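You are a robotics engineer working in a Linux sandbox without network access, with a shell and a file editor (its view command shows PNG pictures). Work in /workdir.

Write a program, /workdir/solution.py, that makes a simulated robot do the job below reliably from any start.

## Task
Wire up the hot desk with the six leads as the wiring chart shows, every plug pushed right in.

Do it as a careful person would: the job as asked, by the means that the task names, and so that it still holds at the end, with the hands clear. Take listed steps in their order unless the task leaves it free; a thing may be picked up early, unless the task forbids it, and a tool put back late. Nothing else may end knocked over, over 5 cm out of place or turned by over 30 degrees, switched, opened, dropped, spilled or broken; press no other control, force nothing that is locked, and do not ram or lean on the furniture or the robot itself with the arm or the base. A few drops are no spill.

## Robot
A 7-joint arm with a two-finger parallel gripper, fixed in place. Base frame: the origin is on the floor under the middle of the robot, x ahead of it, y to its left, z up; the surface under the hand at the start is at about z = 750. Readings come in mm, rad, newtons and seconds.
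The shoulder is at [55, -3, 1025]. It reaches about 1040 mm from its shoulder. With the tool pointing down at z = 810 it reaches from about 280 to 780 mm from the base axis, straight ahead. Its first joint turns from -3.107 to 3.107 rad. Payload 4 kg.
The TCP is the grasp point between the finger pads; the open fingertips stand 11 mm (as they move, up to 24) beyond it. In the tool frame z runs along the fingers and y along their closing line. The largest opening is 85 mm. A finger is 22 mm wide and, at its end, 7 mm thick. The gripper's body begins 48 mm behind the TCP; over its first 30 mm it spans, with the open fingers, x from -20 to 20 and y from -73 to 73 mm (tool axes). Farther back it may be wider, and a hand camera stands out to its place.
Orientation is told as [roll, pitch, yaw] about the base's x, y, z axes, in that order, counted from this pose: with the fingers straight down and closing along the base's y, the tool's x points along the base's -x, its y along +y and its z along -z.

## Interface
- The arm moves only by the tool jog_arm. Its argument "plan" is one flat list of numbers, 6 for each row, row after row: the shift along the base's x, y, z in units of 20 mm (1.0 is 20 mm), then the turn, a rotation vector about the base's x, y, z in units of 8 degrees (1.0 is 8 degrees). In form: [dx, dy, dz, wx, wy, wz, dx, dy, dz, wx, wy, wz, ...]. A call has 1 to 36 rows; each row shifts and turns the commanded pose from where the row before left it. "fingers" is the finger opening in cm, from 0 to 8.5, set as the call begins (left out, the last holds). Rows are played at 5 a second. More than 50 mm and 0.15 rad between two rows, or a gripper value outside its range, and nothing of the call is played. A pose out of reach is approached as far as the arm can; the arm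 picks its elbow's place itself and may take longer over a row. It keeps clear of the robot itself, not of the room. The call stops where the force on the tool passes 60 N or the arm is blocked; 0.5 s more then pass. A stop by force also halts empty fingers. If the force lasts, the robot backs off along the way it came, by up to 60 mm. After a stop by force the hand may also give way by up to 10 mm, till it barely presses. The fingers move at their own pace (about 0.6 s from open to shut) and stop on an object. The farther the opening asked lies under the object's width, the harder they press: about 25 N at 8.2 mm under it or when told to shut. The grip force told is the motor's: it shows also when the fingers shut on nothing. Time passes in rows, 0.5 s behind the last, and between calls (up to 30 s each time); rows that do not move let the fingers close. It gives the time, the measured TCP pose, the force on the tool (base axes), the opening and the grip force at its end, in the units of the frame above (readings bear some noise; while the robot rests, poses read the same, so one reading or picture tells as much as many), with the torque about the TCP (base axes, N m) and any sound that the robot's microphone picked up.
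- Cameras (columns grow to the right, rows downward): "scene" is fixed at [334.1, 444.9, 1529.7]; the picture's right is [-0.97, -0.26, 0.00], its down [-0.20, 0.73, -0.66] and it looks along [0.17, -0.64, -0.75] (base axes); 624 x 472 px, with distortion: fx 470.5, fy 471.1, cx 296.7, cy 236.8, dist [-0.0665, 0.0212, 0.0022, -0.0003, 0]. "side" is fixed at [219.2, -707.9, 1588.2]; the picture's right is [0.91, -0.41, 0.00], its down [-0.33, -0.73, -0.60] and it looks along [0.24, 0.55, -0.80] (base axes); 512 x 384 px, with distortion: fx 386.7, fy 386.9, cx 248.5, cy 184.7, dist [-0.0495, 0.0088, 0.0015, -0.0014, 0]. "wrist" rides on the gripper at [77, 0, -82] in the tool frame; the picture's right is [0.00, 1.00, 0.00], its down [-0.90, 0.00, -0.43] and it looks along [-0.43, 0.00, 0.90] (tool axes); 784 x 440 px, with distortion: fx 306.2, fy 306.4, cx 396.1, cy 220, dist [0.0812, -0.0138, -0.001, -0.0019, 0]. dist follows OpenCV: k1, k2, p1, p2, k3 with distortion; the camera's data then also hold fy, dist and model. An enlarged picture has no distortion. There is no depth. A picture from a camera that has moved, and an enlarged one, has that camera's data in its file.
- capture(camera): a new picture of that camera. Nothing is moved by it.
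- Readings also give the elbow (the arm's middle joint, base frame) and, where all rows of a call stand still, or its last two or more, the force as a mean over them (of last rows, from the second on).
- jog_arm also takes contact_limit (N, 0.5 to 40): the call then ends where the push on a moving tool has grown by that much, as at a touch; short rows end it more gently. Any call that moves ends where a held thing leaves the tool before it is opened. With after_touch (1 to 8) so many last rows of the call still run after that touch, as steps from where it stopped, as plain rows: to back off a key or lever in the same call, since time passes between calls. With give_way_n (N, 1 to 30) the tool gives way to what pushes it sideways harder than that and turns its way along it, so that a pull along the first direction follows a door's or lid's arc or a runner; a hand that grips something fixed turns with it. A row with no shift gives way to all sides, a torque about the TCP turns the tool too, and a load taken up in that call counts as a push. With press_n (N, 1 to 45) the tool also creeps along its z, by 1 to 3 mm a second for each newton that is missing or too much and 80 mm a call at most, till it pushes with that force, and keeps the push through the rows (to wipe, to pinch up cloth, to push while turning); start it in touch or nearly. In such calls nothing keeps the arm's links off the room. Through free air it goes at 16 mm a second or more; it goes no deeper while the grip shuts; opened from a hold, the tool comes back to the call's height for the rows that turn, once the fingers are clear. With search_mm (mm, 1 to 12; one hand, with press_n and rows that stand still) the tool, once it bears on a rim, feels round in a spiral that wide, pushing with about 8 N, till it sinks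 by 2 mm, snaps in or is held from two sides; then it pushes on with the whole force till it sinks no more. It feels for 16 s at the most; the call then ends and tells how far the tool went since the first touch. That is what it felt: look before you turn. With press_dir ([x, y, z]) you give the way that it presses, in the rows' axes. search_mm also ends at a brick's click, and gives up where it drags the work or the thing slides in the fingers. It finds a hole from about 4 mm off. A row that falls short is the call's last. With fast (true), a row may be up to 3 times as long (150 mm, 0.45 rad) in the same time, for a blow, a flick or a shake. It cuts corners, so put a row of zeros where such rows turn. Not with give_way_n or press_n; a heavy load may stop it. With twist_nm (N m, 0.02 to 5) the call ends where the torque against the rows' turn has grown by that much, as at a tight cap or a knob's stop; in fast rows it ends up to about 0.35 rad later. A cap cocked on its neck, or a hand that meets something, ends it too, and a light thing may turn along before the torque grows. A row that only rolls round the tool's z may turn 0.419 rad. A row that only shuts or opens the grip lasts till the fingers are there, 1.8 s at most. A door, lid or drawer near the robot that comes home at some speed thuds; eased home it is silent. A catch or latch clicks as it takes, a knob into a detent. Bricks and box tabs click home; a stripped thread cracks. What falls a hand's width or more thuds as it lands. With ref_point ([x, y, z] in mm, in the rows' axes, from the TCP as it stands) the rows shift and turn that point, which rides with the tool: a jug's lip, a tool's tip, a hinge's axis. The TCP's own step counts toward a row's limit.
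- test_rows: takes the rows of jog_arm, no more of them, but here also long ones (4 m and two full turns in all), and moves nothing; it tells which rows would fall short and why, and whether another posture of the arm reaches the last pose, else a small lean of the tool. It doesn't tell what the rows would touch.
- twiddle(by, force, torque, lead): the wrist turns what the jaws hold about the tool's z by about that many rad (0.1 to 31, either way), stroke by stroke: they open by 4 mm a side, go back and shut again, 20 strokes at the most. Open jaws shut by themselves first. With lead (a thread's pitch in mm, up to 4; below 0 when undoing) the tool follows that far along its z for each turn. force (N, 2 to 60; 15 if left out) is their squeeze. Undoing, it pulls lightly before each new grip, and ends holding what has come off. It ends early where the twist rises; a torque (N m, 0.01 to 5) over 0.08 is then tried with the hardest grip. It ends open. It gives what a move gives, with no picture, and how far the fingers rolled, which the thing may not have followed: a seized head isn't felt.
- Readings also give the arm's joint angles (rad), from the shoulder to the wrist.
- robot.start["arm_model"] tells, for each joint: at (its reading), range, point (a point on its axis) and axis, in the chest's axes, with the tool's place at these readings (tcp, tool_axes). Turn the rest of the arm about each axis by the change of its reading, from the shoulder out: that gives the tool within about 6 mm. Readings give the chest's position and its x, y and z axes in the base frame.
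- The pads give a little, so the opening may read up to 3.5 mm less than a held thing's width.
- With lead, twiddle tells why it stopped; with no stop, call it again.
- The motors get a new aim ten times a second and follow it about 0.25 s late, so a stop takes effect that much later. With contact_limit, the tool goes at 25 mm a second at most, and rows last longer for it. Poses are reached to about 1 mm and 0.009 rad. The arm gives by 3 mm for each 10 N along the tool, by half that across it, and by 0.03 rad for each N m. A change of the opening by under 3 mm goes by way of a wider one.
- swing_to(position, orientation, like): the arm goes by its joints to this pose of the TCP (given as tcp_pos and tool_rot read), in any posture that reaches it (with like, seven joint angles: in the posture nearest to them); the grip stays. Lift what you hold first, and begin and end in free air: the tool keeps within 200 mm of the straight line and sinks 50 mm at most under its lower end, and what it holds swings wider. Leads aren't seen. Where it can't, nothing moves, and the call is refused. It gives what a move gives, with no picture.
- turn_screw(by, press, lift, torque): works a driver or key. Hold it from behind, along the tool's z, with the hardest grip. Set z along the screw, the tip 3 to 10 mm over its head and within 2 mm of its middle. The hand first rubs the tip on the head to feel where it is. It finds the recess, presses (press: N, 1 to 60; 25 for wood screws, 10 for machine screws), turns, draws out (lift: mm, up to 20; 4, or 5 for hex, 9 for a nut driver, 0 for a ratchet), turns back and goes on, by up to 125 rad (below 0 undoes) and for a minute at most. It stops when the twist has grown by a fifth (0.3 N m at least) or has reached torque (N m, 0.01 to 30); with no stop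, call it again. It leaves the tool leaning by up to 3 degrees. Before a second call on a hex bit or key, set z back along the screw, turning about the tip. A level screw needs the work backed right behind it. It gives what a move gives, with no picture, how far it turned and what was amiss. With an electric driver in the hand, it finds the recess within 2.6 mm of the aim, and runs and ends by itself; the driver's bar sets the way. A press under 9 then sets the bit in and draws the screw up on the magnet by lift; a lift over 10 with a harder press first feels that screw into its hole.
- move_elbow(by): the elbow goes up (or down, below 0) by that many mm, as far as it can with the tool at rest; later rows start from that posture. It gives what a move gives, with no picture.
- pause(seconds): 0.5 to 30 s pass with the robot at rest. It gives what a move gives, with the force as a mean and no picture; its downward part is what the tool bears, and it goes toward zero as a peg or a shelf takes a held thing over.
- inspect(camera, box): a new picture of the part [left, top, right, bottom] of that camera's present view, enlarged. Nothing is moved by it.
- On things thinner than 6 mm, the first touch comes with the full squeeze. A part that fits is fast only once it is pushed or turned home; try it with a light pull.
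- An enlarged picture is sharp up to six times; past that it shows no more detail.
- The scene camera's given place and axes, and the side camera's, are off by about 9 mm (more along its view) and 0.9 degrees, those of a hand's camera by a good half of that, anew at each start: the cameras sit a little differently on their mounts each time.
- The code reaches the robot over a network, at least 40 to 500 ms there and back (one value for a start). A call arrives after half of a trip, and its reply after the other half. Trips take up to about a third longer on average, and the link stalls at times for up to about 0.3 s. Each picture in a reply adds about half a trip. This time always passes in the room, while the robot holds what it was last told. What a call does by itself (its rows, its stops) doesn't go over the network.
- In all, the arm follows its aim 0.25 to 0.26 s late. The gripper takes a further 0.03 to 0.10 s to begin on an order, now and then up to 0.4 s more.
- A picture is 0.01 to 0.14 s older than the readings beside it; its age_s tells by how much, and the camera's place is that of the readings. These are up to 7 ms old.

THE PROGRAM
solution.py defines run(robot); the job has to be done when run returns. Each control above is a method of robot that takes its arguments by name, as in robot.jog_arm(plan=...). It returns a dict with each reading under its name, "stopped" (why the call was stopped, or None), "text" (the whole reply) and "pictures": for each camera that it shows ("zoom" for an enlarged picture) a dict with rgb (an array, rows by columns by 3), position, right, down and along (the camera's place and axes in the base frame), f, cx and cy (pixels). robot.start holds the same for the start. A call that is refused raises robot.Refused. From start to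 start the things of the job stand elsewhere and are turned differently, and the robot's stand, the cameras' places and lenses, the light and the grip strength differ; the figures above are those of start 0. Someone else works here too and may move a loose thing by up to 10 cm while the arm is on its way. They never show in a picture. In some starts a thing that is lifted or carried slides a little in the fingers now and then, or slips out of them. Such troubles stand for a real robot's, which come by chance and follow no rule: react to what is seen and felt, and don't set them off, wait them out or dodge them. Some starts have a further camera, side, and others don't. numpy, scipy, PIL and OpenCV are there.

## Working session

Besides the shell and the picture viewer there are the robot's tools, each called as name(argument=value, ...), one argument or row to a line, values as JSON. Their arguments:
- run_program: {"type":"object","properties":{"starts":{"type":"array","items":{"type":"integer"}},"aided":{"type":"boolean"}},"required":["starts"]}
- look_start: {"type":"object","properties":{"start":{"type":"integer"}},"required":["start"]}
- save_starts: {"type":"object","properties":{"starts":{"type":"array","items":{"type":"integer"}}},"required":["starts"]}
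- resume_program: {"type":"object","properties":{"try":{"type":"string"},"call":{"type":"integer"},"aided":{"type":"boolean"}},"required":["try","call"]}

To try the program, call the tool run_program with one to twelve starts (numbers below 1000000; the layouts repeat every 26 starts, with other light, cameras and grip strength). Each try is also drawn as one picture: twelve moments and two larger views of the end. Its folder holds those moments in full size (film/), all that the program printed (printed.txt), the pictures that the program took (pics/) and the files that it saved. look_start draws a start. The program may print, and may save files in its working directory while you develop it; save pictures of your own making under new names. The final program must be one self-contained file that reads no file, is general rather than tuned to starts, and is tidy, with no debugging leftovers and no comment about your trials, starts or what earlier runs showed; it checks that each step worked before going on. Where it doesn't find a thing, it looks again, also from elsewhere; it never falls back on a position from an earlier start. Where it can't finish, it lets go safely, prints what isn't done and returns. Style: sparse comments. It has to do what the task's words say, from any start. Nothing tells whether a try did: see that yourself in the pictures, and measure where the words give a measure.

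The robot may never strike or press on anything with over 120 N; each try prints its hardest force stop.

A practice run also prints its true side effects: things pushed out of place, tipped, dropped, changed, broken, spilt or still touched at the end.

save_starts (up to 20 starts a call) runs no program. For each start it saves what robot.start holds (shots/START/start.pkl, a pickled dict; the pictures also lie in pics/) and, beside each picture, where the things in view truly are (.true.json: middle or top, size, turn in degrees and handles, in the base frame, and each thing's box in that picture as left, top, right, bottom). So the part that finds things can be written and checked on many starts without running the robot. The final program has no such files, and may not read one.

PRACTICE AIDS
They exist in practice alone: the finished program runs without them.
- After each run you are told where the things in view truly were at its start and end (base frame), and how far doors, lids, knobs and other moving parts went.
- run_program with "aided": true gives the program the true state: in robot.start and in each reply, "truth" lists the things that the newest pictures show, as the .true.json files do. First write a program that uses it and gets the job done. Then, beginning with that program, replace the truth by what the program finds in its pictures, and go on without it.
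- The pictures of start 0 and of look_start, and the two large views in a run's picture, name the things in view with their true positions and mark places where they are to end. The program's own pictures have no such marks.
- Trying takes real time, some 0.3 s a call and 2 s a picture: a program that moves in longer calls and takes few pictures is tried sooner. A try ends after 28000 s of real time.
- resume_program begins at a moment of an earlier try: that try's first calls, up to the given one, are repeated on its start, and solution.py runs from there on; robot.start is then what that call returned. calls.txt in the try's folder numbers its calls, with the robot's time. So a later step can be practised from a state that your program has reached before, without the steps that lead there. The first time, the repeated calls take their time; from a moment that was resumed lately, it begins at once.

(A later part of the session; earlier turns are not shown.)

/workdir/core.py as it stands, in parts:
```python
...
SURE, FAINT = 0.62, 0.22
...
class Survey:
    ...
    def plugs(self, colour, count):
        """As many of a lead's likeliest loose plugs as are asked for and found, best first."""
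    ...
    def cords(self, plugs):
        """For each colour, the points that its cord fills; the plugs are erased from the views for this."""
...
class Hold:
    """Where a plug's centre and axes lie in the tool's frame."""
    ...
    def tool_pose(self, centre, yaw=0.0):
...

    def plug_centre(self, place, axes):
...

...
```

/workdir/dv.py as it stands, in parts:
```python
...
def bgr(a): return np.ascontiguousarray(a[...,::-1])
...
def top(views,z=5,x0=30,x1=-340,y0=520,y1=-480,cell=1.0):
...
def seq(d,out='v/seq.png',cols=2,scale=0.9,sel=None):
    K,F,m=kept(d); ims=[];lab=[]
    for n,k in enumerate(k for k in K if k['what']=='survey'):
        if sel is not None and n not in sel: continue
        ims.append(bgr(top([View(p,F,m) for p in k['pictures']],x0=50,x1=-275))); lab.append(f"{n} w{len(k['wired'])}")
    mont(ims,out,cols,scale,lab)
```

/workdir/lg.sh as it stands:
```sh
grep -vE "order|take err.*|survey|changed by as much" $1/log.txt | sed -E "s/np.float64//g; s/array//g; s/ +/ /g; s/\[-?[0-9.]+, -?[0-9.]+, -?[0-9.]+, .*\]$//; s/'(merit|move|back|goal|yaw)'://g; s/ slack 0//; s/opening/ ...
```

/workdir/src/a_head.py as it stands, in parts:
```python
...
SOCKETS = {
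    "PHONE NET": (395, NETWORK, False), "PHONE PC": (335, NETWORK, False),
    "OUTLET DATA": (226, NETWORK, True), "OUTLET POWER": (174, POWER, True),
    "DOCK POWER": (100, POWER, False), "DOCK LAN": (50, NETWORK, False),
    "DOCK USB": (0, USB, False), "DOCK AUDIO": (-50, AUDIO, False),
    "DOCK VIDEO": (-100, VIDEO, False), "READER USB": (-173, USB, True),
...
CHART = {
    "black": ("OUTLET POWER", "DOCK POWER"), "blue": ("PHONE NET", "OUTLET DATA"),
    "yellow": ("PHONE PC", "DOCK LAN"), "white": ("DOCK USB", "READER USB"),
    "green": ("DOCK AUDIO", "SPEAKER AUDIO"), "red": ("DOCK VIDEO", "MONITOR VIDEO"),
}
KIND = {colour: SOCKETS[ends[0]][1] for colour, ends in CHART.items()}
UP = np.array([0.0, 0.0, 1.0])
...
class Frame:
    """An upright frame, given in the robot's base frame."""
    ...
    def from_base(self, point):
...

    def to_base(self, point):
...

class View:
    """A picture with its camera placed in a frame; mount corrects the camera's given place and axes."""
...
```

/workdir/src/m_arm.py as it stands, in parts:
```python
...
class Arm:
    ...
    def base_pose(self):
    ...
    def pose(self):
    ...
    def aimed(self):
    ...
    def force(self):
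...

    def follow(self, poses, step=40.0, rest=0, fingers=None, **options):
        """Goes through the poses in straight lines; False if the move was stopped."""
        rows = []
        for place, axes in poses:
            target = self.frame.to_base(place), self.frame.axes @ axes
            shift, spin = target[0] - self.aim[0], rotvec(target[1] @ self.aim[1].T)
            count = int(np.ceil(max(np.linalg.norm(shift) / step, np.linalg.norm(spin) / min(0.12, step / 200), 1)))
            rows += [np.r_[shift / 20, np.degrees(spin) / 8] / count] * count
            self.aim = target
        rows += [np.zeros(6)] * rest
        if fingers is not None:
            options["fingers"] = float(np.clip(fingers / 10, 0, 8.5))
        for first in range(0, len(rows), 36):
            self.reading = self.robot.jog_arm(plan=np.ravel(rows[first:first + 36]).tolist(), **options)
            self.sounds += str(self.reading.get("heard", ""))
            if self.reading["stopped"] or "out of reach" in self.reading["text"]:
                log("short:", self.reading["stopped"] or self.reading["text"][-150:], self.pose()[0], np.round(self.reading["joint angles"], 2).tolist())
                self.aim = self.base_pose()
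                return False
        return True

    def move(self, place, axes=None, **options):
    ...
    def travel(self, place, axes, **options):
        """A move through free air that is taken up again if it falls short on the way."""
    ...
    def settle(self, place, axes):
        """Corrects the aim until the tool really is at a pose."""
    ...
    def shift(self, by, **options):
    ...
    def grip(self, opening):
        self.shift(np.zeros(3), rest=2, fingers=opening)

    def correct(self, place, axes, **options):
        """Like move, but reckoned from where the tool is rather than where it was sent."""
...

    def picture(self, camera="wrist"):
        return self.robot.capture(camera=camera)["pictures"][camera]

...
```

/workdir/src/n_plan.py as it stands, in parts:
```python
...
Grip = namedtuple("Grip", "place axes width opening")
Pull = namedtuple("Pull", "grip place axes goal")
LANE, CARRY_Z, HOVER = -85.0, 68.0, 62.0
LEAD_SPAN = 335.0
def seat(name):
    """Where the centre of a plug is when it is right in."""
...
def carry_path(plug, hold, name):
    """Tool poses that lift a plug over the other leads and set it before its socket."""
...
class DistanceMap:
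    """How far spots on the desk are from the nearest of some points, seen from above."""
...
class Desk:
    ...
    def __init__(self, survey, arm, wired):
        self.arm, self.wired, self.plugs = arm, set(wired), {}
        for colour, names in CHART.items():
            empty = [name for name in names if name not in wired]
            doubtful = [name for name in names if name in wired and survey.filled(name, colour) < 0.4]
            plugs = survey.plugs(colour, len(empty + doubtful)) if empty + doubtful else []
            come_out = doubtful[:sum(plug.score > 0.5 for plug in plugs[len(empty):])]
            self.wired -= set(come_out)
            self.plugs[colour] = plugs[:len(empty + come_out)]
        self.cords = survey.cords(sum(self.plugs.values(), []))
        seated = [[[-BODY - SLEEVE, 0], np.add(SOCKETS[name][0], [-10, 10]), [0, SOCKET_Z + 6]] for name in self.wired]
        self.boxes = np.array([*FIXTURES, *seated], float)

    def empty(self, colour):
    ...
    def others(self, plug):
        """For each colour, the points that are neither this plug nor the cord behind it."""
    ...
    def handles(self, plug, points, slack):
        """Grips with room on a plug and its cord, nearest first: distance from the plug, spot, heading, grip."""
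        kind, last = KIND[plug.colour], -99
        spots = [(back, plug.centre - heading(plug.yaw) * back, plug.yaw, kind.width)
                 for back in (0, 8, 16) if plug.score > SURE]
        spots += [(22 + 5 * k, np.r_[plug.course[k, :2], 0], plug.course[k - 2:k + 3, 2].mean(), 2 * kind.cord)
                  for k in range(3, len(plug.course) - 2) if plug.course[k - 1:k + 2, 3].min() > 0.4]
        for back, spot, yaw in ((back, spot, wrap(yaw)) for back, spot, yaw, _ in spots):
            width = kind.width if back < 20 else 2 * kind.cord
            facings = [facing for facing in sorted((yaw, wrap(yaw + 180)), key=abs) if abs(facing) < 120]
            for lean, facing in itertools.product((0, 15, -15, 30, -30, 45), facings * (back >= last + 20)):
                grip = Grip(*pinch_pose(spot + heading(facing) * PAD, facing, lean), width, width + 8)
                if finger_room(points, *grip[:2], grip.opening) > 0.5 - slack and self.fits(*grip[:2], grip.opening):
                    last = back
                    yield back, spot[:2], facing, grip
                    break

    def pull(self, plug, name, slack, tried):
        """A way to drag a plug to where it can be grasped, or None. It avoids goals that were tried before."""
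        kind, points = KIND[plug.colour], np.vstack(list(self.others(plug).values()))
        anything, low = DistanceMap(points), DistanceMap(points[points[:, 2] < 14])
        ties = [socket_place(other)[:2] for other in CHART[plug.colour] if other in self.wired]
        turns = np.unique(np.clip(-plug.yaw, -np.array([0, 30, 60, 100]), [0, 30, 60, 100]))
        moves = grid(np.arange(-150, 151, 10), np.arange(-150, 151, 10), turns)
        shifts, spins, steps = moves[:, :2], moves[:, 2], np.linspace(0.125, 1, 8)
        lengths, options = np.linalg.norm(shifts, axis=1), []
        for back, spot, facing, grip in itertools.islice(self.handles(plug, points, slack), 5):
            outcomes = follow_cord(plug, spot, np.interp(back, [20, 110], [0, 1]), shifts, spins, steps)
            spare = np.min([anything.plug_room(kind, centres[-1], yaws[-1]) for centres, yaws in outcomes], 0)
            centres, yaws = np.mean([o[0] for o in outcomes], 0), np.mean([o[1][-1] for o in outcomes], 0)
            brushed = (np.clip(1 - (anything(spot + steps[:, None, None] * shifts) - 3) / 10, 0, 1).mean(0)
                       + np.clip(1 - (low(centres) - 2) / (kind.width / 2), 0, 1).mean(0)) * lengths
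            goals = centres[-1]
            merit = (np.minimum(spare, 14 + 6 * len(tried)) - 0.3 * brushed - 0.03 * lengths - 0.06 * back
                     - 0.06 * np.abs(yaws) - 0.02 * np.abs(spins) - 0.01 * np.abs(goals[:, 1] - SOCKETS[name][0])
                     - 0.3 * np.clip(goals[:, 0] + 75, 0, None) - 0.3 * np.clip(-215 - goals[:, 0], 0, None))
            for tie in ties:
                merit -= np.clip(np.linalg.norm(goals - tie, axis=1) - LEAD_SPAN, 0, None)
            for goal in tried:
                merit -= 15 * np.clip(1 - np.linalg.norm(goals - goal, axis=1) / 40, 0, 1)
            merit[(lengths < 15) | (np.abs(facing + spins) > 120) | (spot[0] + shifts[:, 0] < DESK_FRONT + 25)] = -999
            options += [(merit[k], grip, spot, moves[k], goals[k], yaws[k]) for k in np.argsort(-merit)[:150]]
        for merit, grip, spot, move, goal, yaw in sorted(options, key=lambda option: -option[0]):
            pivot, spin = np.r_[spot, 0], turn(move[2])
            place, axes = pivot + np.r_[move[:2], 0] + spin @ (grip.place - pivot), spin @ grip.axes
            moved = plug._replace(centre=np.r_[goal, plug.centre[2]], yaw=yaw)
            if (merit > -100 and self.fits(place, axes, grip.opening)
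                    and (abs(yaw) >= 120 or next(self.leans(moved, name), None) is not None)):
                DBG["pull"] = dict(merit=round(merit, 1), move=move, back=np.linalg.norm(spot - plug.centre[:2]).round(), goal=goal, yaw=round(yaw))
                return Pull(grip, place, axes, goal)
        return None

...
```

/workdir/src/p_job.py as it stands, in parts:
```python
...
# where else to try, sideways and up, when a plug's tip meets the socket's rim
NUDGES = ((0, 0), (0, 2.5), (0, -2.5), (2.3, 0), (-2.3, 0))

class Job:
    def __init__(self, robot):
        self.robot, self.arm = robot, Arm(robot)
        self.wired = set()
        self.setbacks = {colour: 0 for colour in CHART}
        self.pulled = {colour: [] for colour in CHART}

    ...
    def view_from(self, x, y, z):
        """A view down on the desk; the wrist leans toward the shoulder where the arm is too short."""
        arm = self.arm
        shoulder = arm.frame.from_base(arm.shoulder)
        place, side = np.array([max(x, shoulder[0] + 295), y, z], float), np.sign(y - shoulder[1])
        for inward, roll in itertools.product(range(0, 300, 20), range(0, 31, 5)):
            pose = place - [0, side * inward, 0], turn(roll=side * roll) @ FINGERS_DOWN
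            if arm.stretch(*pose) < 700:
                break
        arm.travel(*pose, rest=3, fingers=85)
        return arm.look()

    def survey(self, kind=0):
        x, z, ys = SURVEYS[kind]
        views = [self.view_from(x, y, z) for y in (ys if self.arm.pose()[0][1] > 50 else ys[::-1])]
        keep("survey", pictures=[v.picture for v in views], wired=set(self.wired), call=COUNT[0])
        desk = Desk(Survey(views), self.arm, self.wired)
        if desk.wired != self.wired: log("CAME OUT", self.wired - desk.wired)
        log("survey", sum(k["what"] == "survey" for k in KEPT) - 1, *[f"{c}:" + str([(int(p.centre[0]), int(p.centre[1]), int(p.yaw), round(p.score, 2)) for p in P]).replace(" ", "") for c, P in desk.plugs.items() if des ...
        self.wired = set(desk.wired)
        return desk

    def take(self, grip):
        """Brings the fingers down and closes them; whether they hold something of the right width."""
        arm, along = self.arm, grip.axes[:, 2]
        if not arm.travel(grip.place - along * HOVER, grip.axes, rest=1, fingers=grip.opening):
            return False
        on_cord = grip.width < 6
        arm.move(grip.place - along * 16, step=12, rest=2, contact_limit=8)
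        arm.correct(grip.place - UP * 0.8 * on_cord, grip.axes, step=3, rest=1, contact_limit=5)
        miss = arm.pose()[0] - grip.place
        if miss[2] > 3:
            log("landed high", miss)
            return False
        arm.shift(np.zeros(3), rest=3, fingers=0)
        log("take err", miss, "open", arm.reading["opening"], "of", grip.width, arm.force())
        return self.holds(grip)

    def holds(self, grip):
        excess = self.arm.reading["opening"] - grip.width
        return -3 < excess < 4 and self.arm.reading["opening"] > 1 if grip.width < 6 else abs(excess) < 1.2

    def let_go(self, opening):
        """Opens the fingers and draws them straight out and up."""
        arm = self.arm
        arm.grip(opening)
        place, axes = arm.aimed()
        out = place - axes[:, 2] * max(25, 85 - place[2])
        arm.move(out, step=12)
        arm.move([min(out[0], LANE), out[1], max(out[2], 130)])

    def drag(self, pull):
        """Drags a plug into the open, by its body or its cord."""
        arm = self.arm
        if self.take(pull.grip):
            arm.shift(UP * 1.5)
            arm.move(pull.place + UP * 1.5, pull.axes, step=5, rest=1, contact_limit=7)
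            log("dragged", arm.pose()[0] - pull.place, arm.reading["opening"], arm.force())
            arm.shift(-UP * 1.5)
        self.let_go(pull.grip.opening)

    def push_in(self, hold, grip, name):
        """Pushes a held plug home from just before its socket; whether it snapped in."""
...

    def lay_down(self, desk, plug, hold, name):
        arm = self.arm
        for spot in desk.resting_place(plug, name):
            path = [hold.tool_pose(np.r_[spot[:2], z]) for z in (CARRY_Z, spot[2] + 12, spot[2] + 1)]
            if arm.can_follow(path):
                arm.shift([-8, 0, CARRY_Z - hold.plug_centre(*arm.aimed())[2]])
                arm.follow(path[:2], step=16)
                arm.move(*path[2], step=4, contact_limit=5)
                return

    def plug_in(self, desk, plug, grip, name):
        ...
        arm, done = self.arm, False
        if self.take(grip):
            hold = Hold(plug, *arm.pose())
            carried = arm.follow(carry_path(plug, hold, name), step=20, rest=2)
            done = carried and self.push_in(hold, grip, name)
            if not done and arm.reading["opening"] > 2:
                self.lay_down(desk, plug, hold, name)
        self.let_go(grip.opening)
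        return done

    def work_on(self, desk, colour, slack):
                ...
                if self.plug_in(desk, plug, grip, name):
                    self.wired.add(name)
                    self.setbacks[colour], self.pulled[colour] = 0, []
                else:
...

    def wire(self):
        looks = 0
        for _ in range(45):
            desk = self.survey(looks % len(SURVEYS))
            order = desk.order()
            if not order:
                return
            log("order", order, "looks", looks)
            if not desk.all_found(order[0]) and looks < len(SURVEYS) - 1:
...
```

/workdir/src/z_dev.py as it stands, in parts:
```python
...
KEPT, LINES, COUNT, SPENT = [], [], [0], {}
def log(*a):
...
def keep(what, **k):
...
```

View /workdir/v/seq.png

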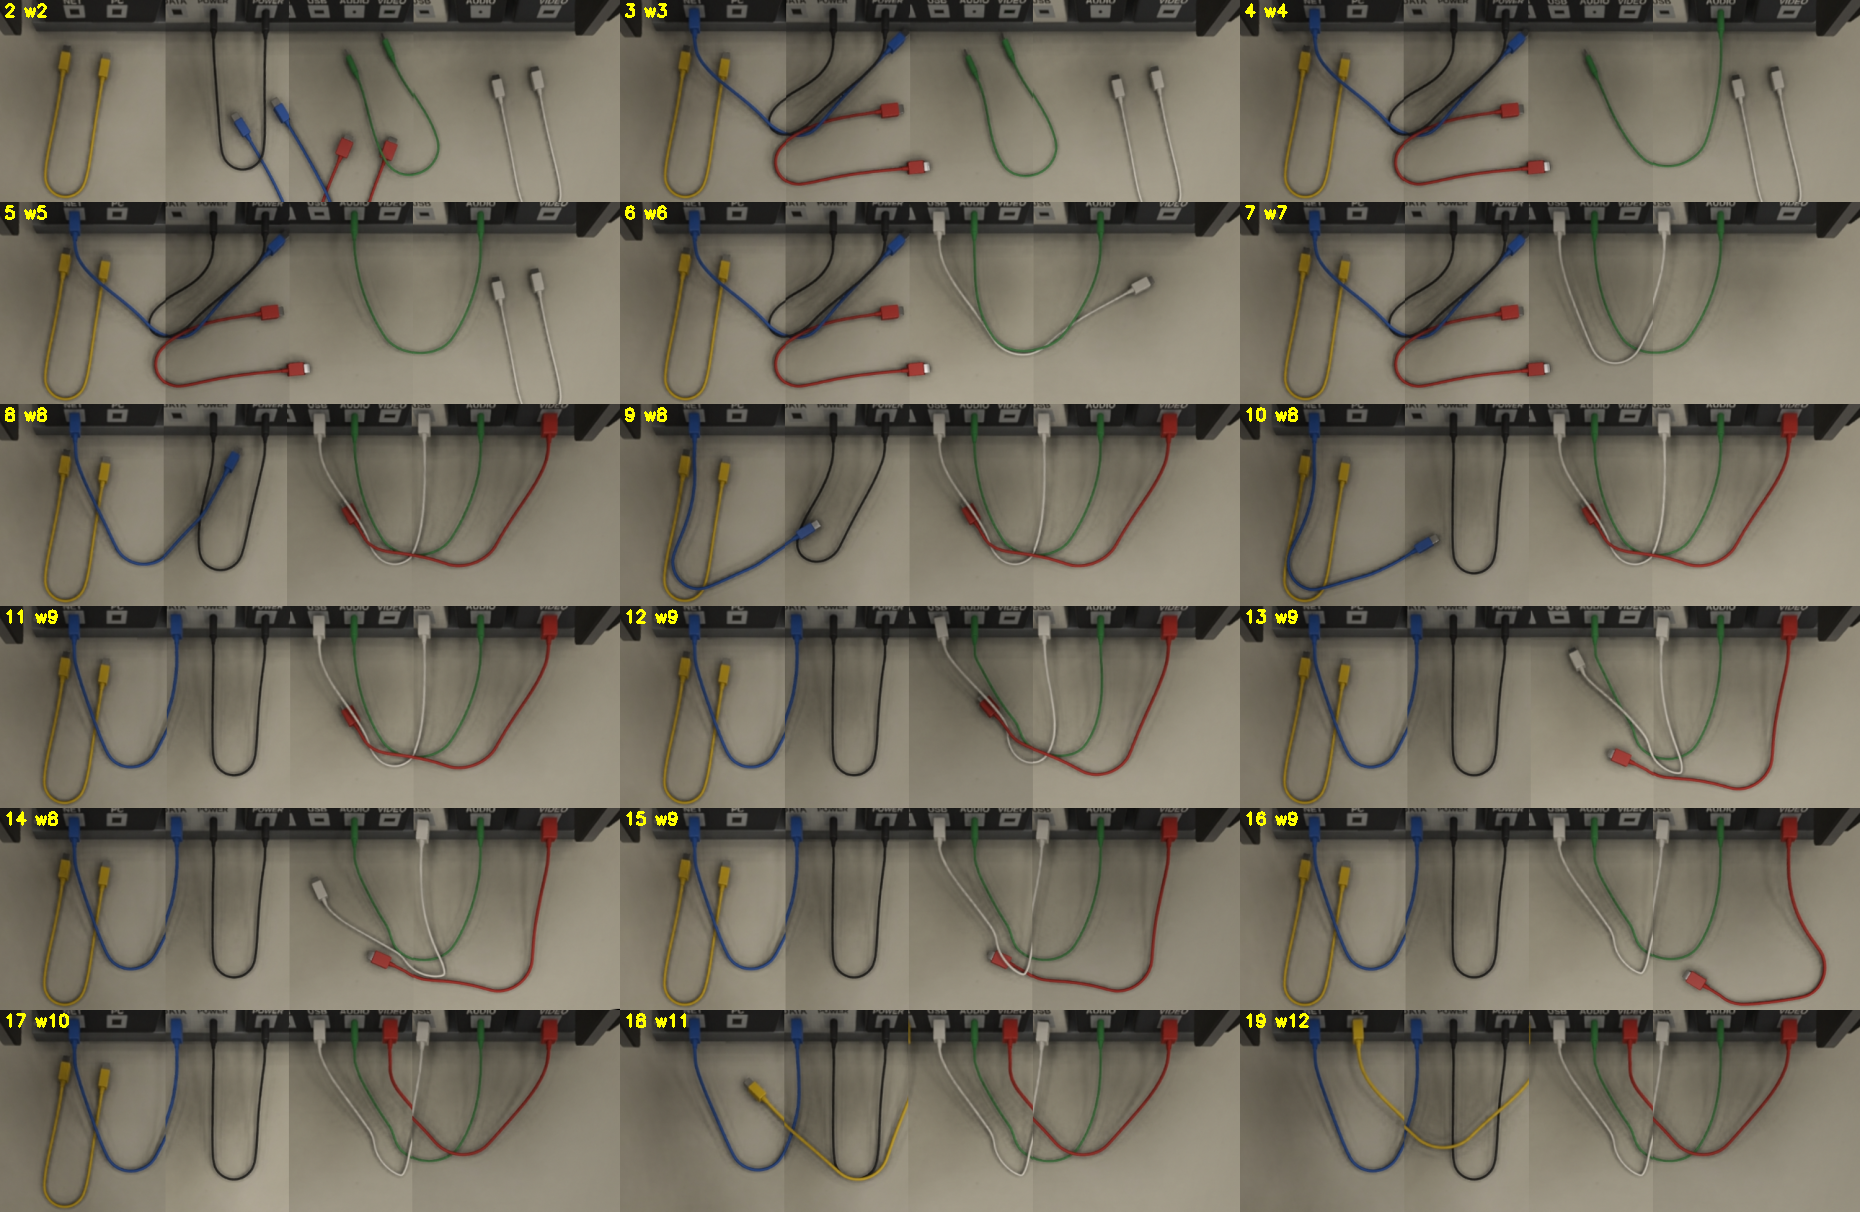

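View /workdir/v/seq2.png

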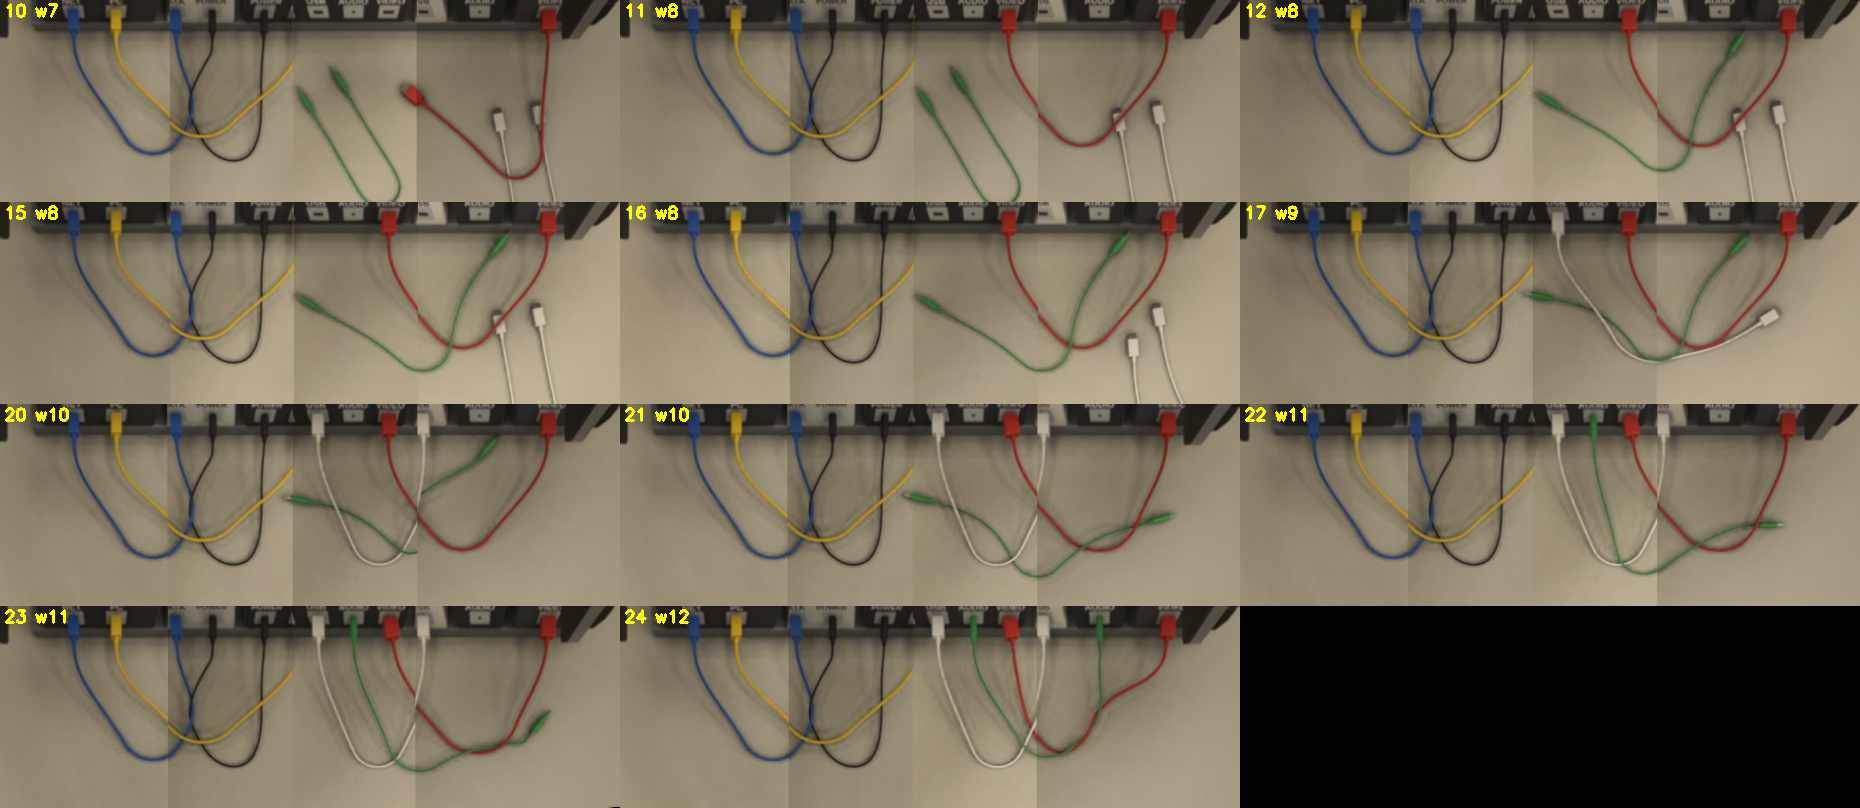

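```bash
cd /workdir; python3 - <<'EOF'
s=open('src/m_arm.py').read()
s=s.replace("def follow(self, poses, step=40.0, rest=0, fingers=None, **options):","def follow(self, poses, step=48.0, wait=0, rest=0, fingers=None, **options):")
s=s.replace('''        """Goes through the poses in straight lines; False if the move was stopped."""
        rows = []''','''        """Goes through poses in straight lines, with still rows before and after; False if it was stopped."""
        rows = [np.zeros(6)] * wait''')
s=s.replace("min(0.12, step / 200)","min(0.14, step / 150)")
s=s.replace('''        self.shift(np.zeros(3), rest=2, fingers=opening)''','''        self.shift(np.zeros(3), rest=2, fingers=opening)''')
s=s.replace('''    def picture(self''','''    def slide_frame(self, left):
        """Takes the rail and the camera to lie so much farther to the left than was thought."""
        self.frame = Frame(*self.frame.to_base([0, left, 0]), self.frame.yaw)
        self.mount = self.mount + [left, 0, 0, 0, 0, 0]

    def picture(self''')
open('src/m_arm.py','w').write(s)

s=open('src/n_plan.py').read()
s=s.replace('''        kind, points = KIND[plug.colour], np.vstack(list(self.others(plug).values()))
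        anything, low = DistanceMap(points), DistanceMap(points[points[:, 2] < 14])
''','''        kind, others = KIND[plug.colour], self.others(plug)
        points = np.vstack(list(others.values()))
        tied = np.vstack([np.zeros((0, 3))] + [others[c] for c in CHART if c != plug.colour and len(self.empty(c)) < 2])
        anything, low = DistanceMap(points), DistanceMap(points[points[:, 2] < 14])
        raised, taut = DistanceMap(points[points[:, 2] > DRAG_Z]), DistanceMap(tied[tied[:, 2] > DRAG_Z])
''')
s=s.replace('''            brushed = (np.clip(1 - (anything(spot + steps[:, None, None] * shifts) - 3) / 10, 0, 1).mean(0)
                       + np.clip(1 - (low(centres) - 2) / (kind.width / 2), 0, 1).mean(0)) * lengths
''','''            hands = spot + steps[:, None, None] * shifts
            brushed = (0.2 * np.clip((14 - raised(hands)) / 10, 0, 1) + 0.8 * np.clip((14 - taut(hands)) / 10, 0, 1)
                       + 0.25 * np.clip(1 - (low(centres) - 2) / (kind.width / 2), 0, 1)).mean(0) * lengths
''')
s=s.replace("- 0.3 * brushed -","- brushed -")
s=s.replace("np.linspace(0.125, 1, 8)","np.linspace(0.1, 1, 10)")
s=s.replace("LANE, CARRY_Z, HOVER = -85.0, 68.0, 62.0","LANE, CARRY_Z, HOVER, DRAG_Z = -85.0, 68.0, 62.0, 7.0")
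s=s.replace("np.linalg.norm(spot - plug.centre[:2]).round(), goal=goal, yaw=round(yaw))","np.linalg.norm(spot - plug.centre[:2]).round(), goal=goal, yaw=round(yaw), lean=round(np.degrees(np.arccos(-axes[2, 2]))))")
s=s.replace('''        self.cords = survey.cords(sum(self.plugs.values(), []))
''','''        self.cords = survey.cords(sum(self.plugs.values(), []))
        # the rail's foot lies in deep shadow
        self.cords["black"] = self.cords["black"][self.cords["black"][:, 0] < -16 - self.cords["black"][:, 2] * 0.7]
''')
s=s.replace("for back in (0, 8, 16) if plug.score > SURE]","for back in (0, 7, 14) if plug.score > SURE]")
open('src/n_plan.py','w').write(s)

s=open('src/p_job.py').read()
s=s.replace("NUDGES = ((0, 0), (0, 2.5), (0, -2.5), (2.3, 0), (-2.3, 0))","NUDGES = ((0, 0), (0, 2.5), (0, -2.5), (-2, 1), (2, 1), (0, 5))")
s=s.replace("        self.wired = set()\n","        self.wired, self.snaps = {}, 0\n")
s=s.replace("arm.travel(*pose, rest=3, fingers=85)","arm.travel(*pose, rest=1, fingers=85)")
s=s.replace('''keep("survey", pictures=[v.picture for v in views], wired=set(self.wired), call=COUNT[0])''','''keep("survey", pictures=[v.picture for v in views], wired=set(self.wired), call=COUNT[0], frame=(*self.arm.frame.origin, self.arm.frame.yaw), mount=self.arm.mount)''')
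s=s.replace('''if desk.wired != self.wired: log("CAME OUT", self.wired - desk.wired)''','''if desk.wired != set(self.wired): log("CAME OUT", set(self.wired) - desk.wired)''')
s=s.replace("        self.wired = set(desk.wired)\n","        self.wired = {name: self.wired[name] for name in desk.wired}\n")
old=s[s.index("    def take(self"):s.index("    def lay_down")]
new='''    def take(self, grip):
        """Brings the fingers down and closes them; False if they didn't get down or hold nothing."""
        arm, along = self.arm, grip.axes[:, 2]
        if not arm.travel(grip.place - along * HOVER, grip.axes, fingers=grip.opening):
            return False
        arm.move(grip.place - along * 12, step=5, wait=1, rest=1, contact_limit=4)
        if arm.pose()[0][2] < grip.place[2] + 15:
            arm.correct(grip.place - UP * 0.8 * (grip.width < 6), grip.axes, step=3, rest=1, contact_limit=4)
        miss = arm.pose()[0] - grip.place
        if miss[2] > 3:
            log("LANDED HIGH", miss)
            return False
        arm.grip(0)
        log("take err", miss, "open", arm.reading["opening"], "of", grip.width, arm.force())
        return arm.reading["opening"] > 1.2

    def holds(self, grip):
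        return abs(self.arm.reading["opening"] - grip.width) < 1.2

    def let_go(self, opening):
        """Opens the fingers and draws them straight out, then up and away from the rail."""
        arm = self.arm
        place, axes = arm.aimed()
        out = place - axes[:, 2] * max(30, 85 - place[2])
        away = np.array([min(out[0], LANE), out[1], max(out[2], 130)])
        if not arm.follow([(out, axes), (away, axes)], step=20, wait=3, fingers=opening):
            arm.move(away, axes, step=20)

    def drag(self, pull):
        """Drags a plug into the open, by its body or its cord."""
        arm = self.arm
        if self.take(pull.grip):
            lifted = arm.aimed()[0] + UP * DRAG_Z, arm.aimed()[1]
            arm.follow([lifted, (pull.place + UP * DRAG_Z, pull.axes)], step=4, contact_limit=2.5)
            log("dragged", arm.pose()[0] - pull.place, arm.reading["opening"], arm.force())
            arm.shift(UP * (pull.place[2] + 2 - arm.pose()[0][2]), step=4, contact_limit=3)
        self.let_go(pull.grip.opening)

    def push(self, way, limit):
        """Pushes toward the rail; whether something snapped home."""
        self.arm.sounds = ""
        self.arm.shift([way, 0, 0], step=1.5, rest=1, contact_limit=limit)
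        return "snap" in self.arm.sounds

    def push_in(self, hold, grip, name):
        """Pushes a held plug home from just before its socket; whether it snapped in."""
        arm, tip = self.arm, SOCKETS[name][1].tip
        for left, up in NUDGES:
            before = hold.tool_pose(seat(name) + [-tip - 5, left, up])
            if left or up:
                arm.correct(*before, step=8, rest=1)
            arm.settle(*before)
            if not self.holds(grip):
                return False
            snapped = self.push(tip + 13, 15)
            for limit in (18, 28):
                log("push", name, (left, up), "at", hold.plug_centre(*arm.pose()) - seat(name), arm.force(), repr(arm.sounds), np.round(arm.reading["joint angles"], 1).tolist())
                if snapped or hold.plug_centre(*arm.pose())[0] < seat(name)[0] - tip + 5.5:
                    break
                # a plug that is wedged askew lines itself up in a loose grip
                arm.correct(*arm.pose(), rest=2, fingers=grip.width - 0.5)
                arm.grip(0)
                snapped = self.push(limit * 0.7, limit)
            if snapped:
                return True
            arm.correct(*hold.tool_pose(seat(name) + [-tip - 5, left, up]), step=6)
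        return False

    def learn_offset(self, hold, name):
        """Uses a seated plug to correct where the rail is thought to be."""
        self.snaps += 1
        off = hold.plug_centre(*self.arm.pose())[1] - SOCKETS[name][0]
        self.arm.slide_frame(np.clip(off, -2, 2) / min(self.snaps + 0.3, 3))

    def press_again(self, name):
        """Takes a plug as it was held when it went in and presses it home; False if it isn't there."""
        arm, (place, axes), width = self.arm, self.wired[name], SOCKETS[name][1].width
        grip = Grip(arm.frame.from_base(place) - [2.5, 0, 0], arm.frame.axes.T @ axes, width, width + 13)
        arm.travel(grip.place - grip.axes[:, 2] * 30, grip.axes, fingers=grip.opening)
        there = arm.move(grip.place, step=5, wait=1, rest=1, contact_limit=6)
        if there:
            arm.correct(grip.place, grip.axes, rest=3, fingers=0)
            there = self.holds(grip)
        if there:
            start = arm.pose()[0]
            snapped = self.push(8, 14)
            if snapped or arm.force()[0] > -5:
                log("LOOSE", name, arm.pose()[0] - start, arm.force(), arm.sounds)
            if not snapped and arm.force()[0] > -5 and not arm.reading["stopped"]:
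                there = self.push(12, 18)
            log("press", name, arm.pose()[0] - start, arm.force(), arm.reading["opening"], arm.sounds)
        else:
            log("NOT THERE", name, arm.pose()[0] - grip.place, arm.reading["opening"])
        self.let_go(width + 9)
        return there

'''
s=s.replace(old,new)
s=s.replace('''        if self.take(grip):
            hold = Hold(plug, *arm.pose())
            carried = arm.follow(carry_path(plug, hold, name), step=20, rest=2)
            done = carried and self.push_in(hold, grip, name)
            if not done and arm.reading["opening"] > 2:
''','''        if self.take(grip) and self.holds(grip):
            hold = Hold(plug, *arm.pose())
            carried = arm.follow(carry_path(plug, hold, name), step=20, rest=1)
            done = carried and self.push_in(hold, grip, name)
            if done:
                self.wired[name] = arm.base_pose()
                self.learn_offset(hold, name)
            elif arm.reading["opening"] > 2:
''')
s=s.replace("                    self.wired.add(name)\n","")
s=s.replace('''        looks = 0
        for _ in range(45):''','''        looks, pressed = 0, False
        for _ in range(50):''')
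s=s.replace('''            if not order:
                return
''','''            if not order and pressed:
                return
            pressed = not order
            if pressed:
                names = list(SOCKETS)[::1 if self.arm.pose()[0][1] > 50 else -1]
                pressed = all([self.press_again(name) for name in names])
                continue
''')
open('src/p_job.py','w').write(s)

s=open('dv.py').read()
s=s.replace("ims.append(bgr(top([View(p,F,m) for p in k['pictures']],x0=50,x1=-275))); lab.append(f\"{n} w{len(k['wired'])}\")","ims.append(bgr(top([View(p,F,m) for p in k['pictures']],x0=30,x1=-290))); lab.append(f\"{n} [{k.get('call')}] w{len(k['wired'])}\")")
open('dv.py','w').write(s)
EOF
sed -i 's/grep -vE "order|take err.\*|survey|changed by as much"/grep -vE "order|take err.*|survey|changed by as much|\\] press|posture"/' lg.sh; cat lg.sh; bash build.sh; python3 t15.py runs/016_start7 "[3,8,11,12]"
```

```text
grep -vE "order|take err.*|survey|changed by as much|\] press|posture" $1/log.txt | sed -E "s/np.float64//g; s/array//g; s/ +/ /g; s/\[-?[0-9.]+, -?[0-9.]+, -?[0-9.]+, .*\]$//; s/'(merit|move|back|goal|yaw)'://g; s/ slack 0//; s/opening/op/; s/ \(0, 0\) at//" | cut -c1-${2:-200}
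3 ['blue', 'green', 'white', 'red', 'yellow'] [5.9 0.2]
    blue [-22.2  76.8] -50 0.74 {'black'} [] None 0.4
8 ['blue', 'red', 'yellow'] [3.2 0. ]
    blue [-42.7 146.5] -27 0.86 set() [] {'merit': np.float64(-5.1), 'move': array([-130.,  -50.,   27.]), 'back': np.float64(136.0), 'goal': array([-152.2,  162.5]), 'yaw': 3, 'lean': 0} 0.5
    red [-127.   -45.3] 28 0.7 {'white'} [15, 20] {'merit': np.float64(-14.7), 'move': array([ 40. , -60. , -28.5]), 'back': np.float64(57.0), 'goal': array([ -84.6, -115.7]), 'yaw': 18, 'lean': 0} 0.8
11 ['red', 'yellow'] [2.5 0. ]
    red [-127.2  -45.3] 27 0.72 {'white'} [15, 20] {'merit': np.float64(-15.7), 'move': array([ 40., -60., -27.]), 'back': np.float64(57.0), 'goal': array([ -85.5, -114.6]), 'yaw': 18, 'lean': 0} 0.7
12 ['red', 'yellow'] [2.6 0. ]
    red [-112.   -74.2] 38 0.62 {'white', 'green'} [15, 20] {'merit': np.float64(-24.5), 'move': array([-40.,  50.,   0.]), 'back': np.float64(95.0), 'goal': array([-139.1,  -46.7]), 'yaw': 23, 'lean': 15} 0.9
```

```bash
cd /workdir && ls && cat build.sh && wc -l src/*.py && cat src/a_head.py src/m_arm.py
```

```text
base.py
build.sh
core.py
dev.py
dv.py
fit0.py
kin.py
lg.sh
mont.py
old
pics
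q0.npy
rough.pkl
runs
short.py
shots
solution.py
src
start0
t1.py
t10.py
t11.py
t12.py
t13.py
t14.py
t15.py
t2.py
t3.py
t4.py
t5.py
t6.py
t7.py
t8.py
t9.py
t_rail.py
v
cd /workdir; cat src/[a-y]_*.py > core.py; if [ "$1" = final ]; then cp core.py solution.py; else cat core.py ${1:-src/z_dev.py} > solution.py; fi
  135 src/a_head.py
  127 src/b_rail.py
  234 src/c_leads.py
   67 src/d_hand.py
  108 src/m_arm.py
  244 src/n_plan.py
  252 src/p_job.py
   21 src/z_common.py
   29 src/z_dev.py
 1217 total
"""Wires up the hot desk: six leads, twelve plugs.

Work is done in the rail's frame: x goes into the devices' front, y runs to the left along it
from the dock's USB socket, z is the height over the desk. Lengths are in mm, angles in degrees.
"""
import itertools
from collections import namedtuple
from functools import cached_property, lru_cache

import cv2
import numpy as np
from scipy.ndimage import gaussian_filter1d, map_coordinates, maximum_filter1d
from scipy.optimize import least_squares
from scipy.spatial import cKDTree
from scipy.spatial.transform import Rotation

DESK_Z = 750.0
SOCKET_Z = 42.4

# body width and height, tip length, width and height, cord radius, round or not
Kind = namedtuple("Kind", "width height tip tip_w tip_h cord round")
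POWER = Kind(12, 12, 10, 5.5, 5.5, 2.0, True)
NETWORK = Kind(14, 12, 13, 11.7, 8, 2.5, False)
USB = Kind(16, 10, 9, 12, 4.5, 2.0, False)
AUDIO = Kind(10, 10, 14, 3.5, 3.5, 1.75, True)
VIDEO = Kind(20, 11, 9, 14, 4.5, 2.5, False)
BODY, SLEEVE = 28.0, 10.0

# place along the rail, kind, on a white device or not
SOCKETS = {
    "PHONE NET": (395, NETWORK, False), "PHONE PC": (335, NETWORK, False),
    "OUTLET DATA": (226, NETWORK, True), "OUTLET POWER": (174, POWER, True),
    "DOCK POWER": (100, POWER, False), "DOCK LAN": (50, NETWORK, False),
    "DOCK USB": (0, USB, False), "DOCK AUDIO": (-50, AUDIO, False),
    "DOCK VIDEO": (-100, VIDEO, False), "READER USB": (-173, USB, True),
    "SPEAKER AUDIO": (-253, AUDIO, False), "MONITOR VIDEO": (-350, VIDEO, False),
}
# the wiring chart, each lead's left socket first
CHART = {
    "black": ("OUTLET POWER", "DOCK POWER"), "blue": ("PHONE NET", "OUTLET DATA"),
    "yellow": ("PHONE PC", "DOCK LAN"), "white": ("DOCK USB", "READER USB"),
    "green": ("DOCK AUDIO", "SPEAKER AUDIO"), "red": ("DOCK VIDEO", "MONITOR VIDEO"),
}
KIND = {colour: SOCKETS[ends[0]][1] for colour, ends in CHART.items()}

UP = np.array([0.0, 0.0, 1.0])
FINGERS_DOWN = np.diag([-1.0, 1.0, -1.0])


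def turn(yaw=0.0, pitch=0.0, roll=0.0):
    """A positive pitch raises the x axis."""
    return Rotation.from_euler("xyz", [roll, -pitch, yaw], degrees=True).as_matrix()


def hand(yaw, lean):
    """The tool's axes with the camera behind the fingers and the wrist leaning back."""
    return turn(yaw, lean) @ FINGERS_DOWN


def heading(yaw):
    return np.array([np.cos(np.radians(yaw)), np.sin(np.radians(yaw)), 0.0])


def wrap(angle):
    return (angle + 180.0) % 360.0 - 180.0


def rotvec(matrix):
    return Rotation.from_matrix(matrix).as_rotvec()


def rotation(vector):
    return Rotation.from_rotvec(vector).as_matrix()


def grid(xs, ys, zs):
    return np.stack(np.meshgrid(xs, ys, zs, indexing="ij"), -1).reshape(-1, 3).astype(float)


class Frame:
    """An upright frame, given in the robot's base frame."""

    def __init__(self, x=0.0, y=0.0, z=DESK_Z, yaw=0.0):
        self.origin, self.yaw, self.axes = np.array([x, y, z], float), yaw, turn(yaw)

    def from_base(self, point):
        return (np.asarray(point, float) - self.origin) @ self.axes

    def to_base(self, point):
        return np.asarray(point, float) @ self.axes.T + self.origin


class View:
    """A picture with its camera placed in a frame; mount corrects the camera's given place and axes."""

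    def __init__(self, picture, frame, mount=np.zeros(6)):
        self.picture, self.rgb = picture, picture["rgb"]
        given = rotation(rotvec(np.array([picture[k] for k in ("right", "down", "along")], float).T))
        self.axes = frame.axes.T @ given @ rotation(mount[3:])
        self.eye = frame.from_base(np.array(picture["position"], float) + given @ mount[:3])
        self.focal = np.array([picture["f"], picture.get("fy", picture["f"])], float)
        self.middle = np.array([picture["cx"], picture["cy"]], float)
        self.dist = np.array(picture.get("dist", np.zeros(5)), float)

    def project(self, points):
        """Pixels of points; those behind or far beside the camera land outside the picture."""
        c = (np.asarray(points, float) - self.eye) @ self.axes
        depth = np.maximum(c[..., 2], 1e-3)
        x, y = c[..., 0] / depth, c[..., 1] / depth
        r2 = np.minimum(x * x + y * y, 3.0)
        k1, k2, p1, p2 = self.dist[:4]
        gain = 1 + k1 * r2 + k2 * r2 * r2
        x, y = np.clip(x, -3, 3), np.clip(y, -3, 3)
        bent = np.stack([x * gain + 2 * p1 * x * y + p2 * (r2 + 2 * x * x),
                         y * gain + p1 * (r2 + 2 * y * y) + 2 * p2 * x * y], -1)
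        return np.where((c[..., 2] > 1)[..., None], bent * self.focal + self.middle, -1e4)

    def sees(self, points, margin=0):
        pixels = self.project(points)
        return np.all((pixels >= margin) & (pixels <= np.array(self.rgb.shape[1::-1]) - 1 - margin), -1)

    def sample(self, image, points):
        """Values of an image of this view at a 2D array of points."""
        pixels = self.project(points).astype(np.float32)
        return cv2.remap(image, pixels[..., 0], pixels[..., 1], cv2.INTER_LINEAR)

    @cached_property
    def grey(self):
        return self.rgb.astype(np.float32).mean(2)


def plane(corner, across, down, shape):
    rows, columns = np.mgrid[:shape[0], :shape[1]]
    return np.asarray(corner, float) + columns[..., None] * np.asarray(across) + rows[..., None] * np.asarray(down)


# ---------------------------------------------------------------- the arm

class Arm:
    """Moves the tool and takes pictures, all in the frame that it was last given."""

    def __init__(self, robot):
        self.robot, self.reading = robot, robot.start
        self.frame, self.mount = Frame(), np.zeros(6)
        self.aim = self.base_pose()
        self.sounds = ""
        model = robot.start["arm_model"]
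        joints = np.array(model["point"], float)
        self.shoulder = joints[1] + robot.start["chest position"]
        self.hand_length = np.linalg.norm(joints[5] - model["tcp"])

    def base_pose(self):
        axes = Rotation.from_euler("xyz", self.reading["tool_rot"]).as_matrix() @ FINGERS_DOWN
        return np.array(self.reading["tcp_pos"], float), axes

    def pose(self):
        place, axes = self.base_pose()
        return self.frame.from_base(place), self.frame.axes.T @ axes

    def aimed(self):
        return self.frame.from_base(self.aim[0]), self.frame.axes.T @ self.aim[1]

    def force(self):
        return np.array(self.reading.get("mean force", self.reading["contact_force"]), float) @ self.frame.axes

    def stretch(self, place, axes):
        """How far the wrist is from the shoulder at this pose."""
        return np.linalg.norm(self.frame.to_base(place - axes[:, 2] * self.hand_length) - self.shoulder)

    def reaches(self, place, axes):
        return 265 < self.stretch(place, axes) < 722

    def can_follow(self, poses):
        """Whether the arm reaches all along the straight lines between poses."""
        wrists = np.array([self.frame.to_base(place - axes[:, 2] * self.hand_length) for place, axes in poses])
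        between = np.linspace(wrists[:-1], wrists[1:], 9) - self.shoulder
        return all(self.reaches(*pose) for pose in poses) and np.linalg.norm(between, axis=-1).min() > 250

    def follow(self, poses, step=48.0, wait=0, rest=0, fingers=None, **options):
        """Goes through poses in straight lines, with still rows before and after; False if it was stopped."""
        rows = [np.zeros(6)] * wait
        for place, axes in poses:
            target = self.frame.to_base(place), self.frame.axes @ axes
            shift, spin = target[0] - self.aim[0], rotvec(target[1] @ self.aim[1].T)
            count = int(np.ceil(max(np.linalg.norm(shift) / step, np.linalg.norm(spin) / min(0.14, step / 150), 1)))
            rows += [np.r_[shift / 20, np.degrees(spin) / 8] / count] * count
            self.aim = target
        rows += [np.zeros(6)] * rest
        if fingers is not None:
            options["fingers"] = float(np.clip(fingers / 10, 0, 8.5))
        for first in range(0, len(rows), 36):
            self.reading = self.robot.jog_arm(plan=np.ravel(rows[first:first + 36]).tolist(), **options)
            self.sounds += str(self.reading.get("heard", ""))
            if self.reading["stopped"] or "out of reach" in self.reading["text"]:
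                log("short:", self.reading["stopped"] or self.reading["text"][-150:], self.pose()[0], np.round(self.reading["joint angles"], 2).tolist())
                self.aim = self.base_pose()
                return False
        return True

    def move(self, place, axes=None, **options):
        return self.follow([(np.asarray(place, float), self.aimed()[1] if axes is None else axes)], **options)

    def travel(self, place, axes, **options):
        """A move through free air that is taken up again if it falls short on the way."""
        return any(self.move(place, axes, **options) for _ in range(2))

    def settle(self, place, axes):
        """Corrects the aim until the tool really is at a pose."""
        for _ in range(4):
            at, turned = self.pose()
            miss, spin = place - at, rotvec(axes @ turned.T)
            if np.abs(miss[1:]).max() < 0.5 and np.linalg.norm(spin) < 0.012:
                break
            aim = self.aimed()
            self.move(aim[0] + 0.8 * miss, rotation(0.8 * spin) @ aim[1], rest=2)

    def shift(self, by, **options):
        return self.move(self.aimed()[0] + by, **options)

    def grip(self, opening):
        self.shift(np.zeros(3), rest=2, fingers=opening)

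    def correct(self, place, axes, **options):
        """Like move, but reckoned from where the tool is rather than where it was sent."""
        self.aim = self.base_pose()
        return self.move(place, axes, **options)

    def swing(self, place, axes, like):
        target = self.frame.to_base(place), self.frame.axes @ axes
        angles = Rotation.from_matrix(target[1] @ FINGERS_DOWN).as_euler("xyz")
        self.reading = self.robot.swing_to(position=target[0].tolist(), orientation=angles.tolist(), like=like)
        self.aim = self.base_pose()

    def slide_frame(self, left):
        """Takes the rail and the camera to lie so much farther to the left than was thought."""
        self.frame = Frame(*self.frame.to_base([0, left, 0]), self.frame.yaw)
        self.mount = self.mount + [left, 0, 0, 0, 0, 0]

    def picture(self, camera="wrist"):
        return self.robot.capture(camera=camera)["pictures"][camera]

    def look(self):
        return View(self.picture(), self.frame, self.mount)
```

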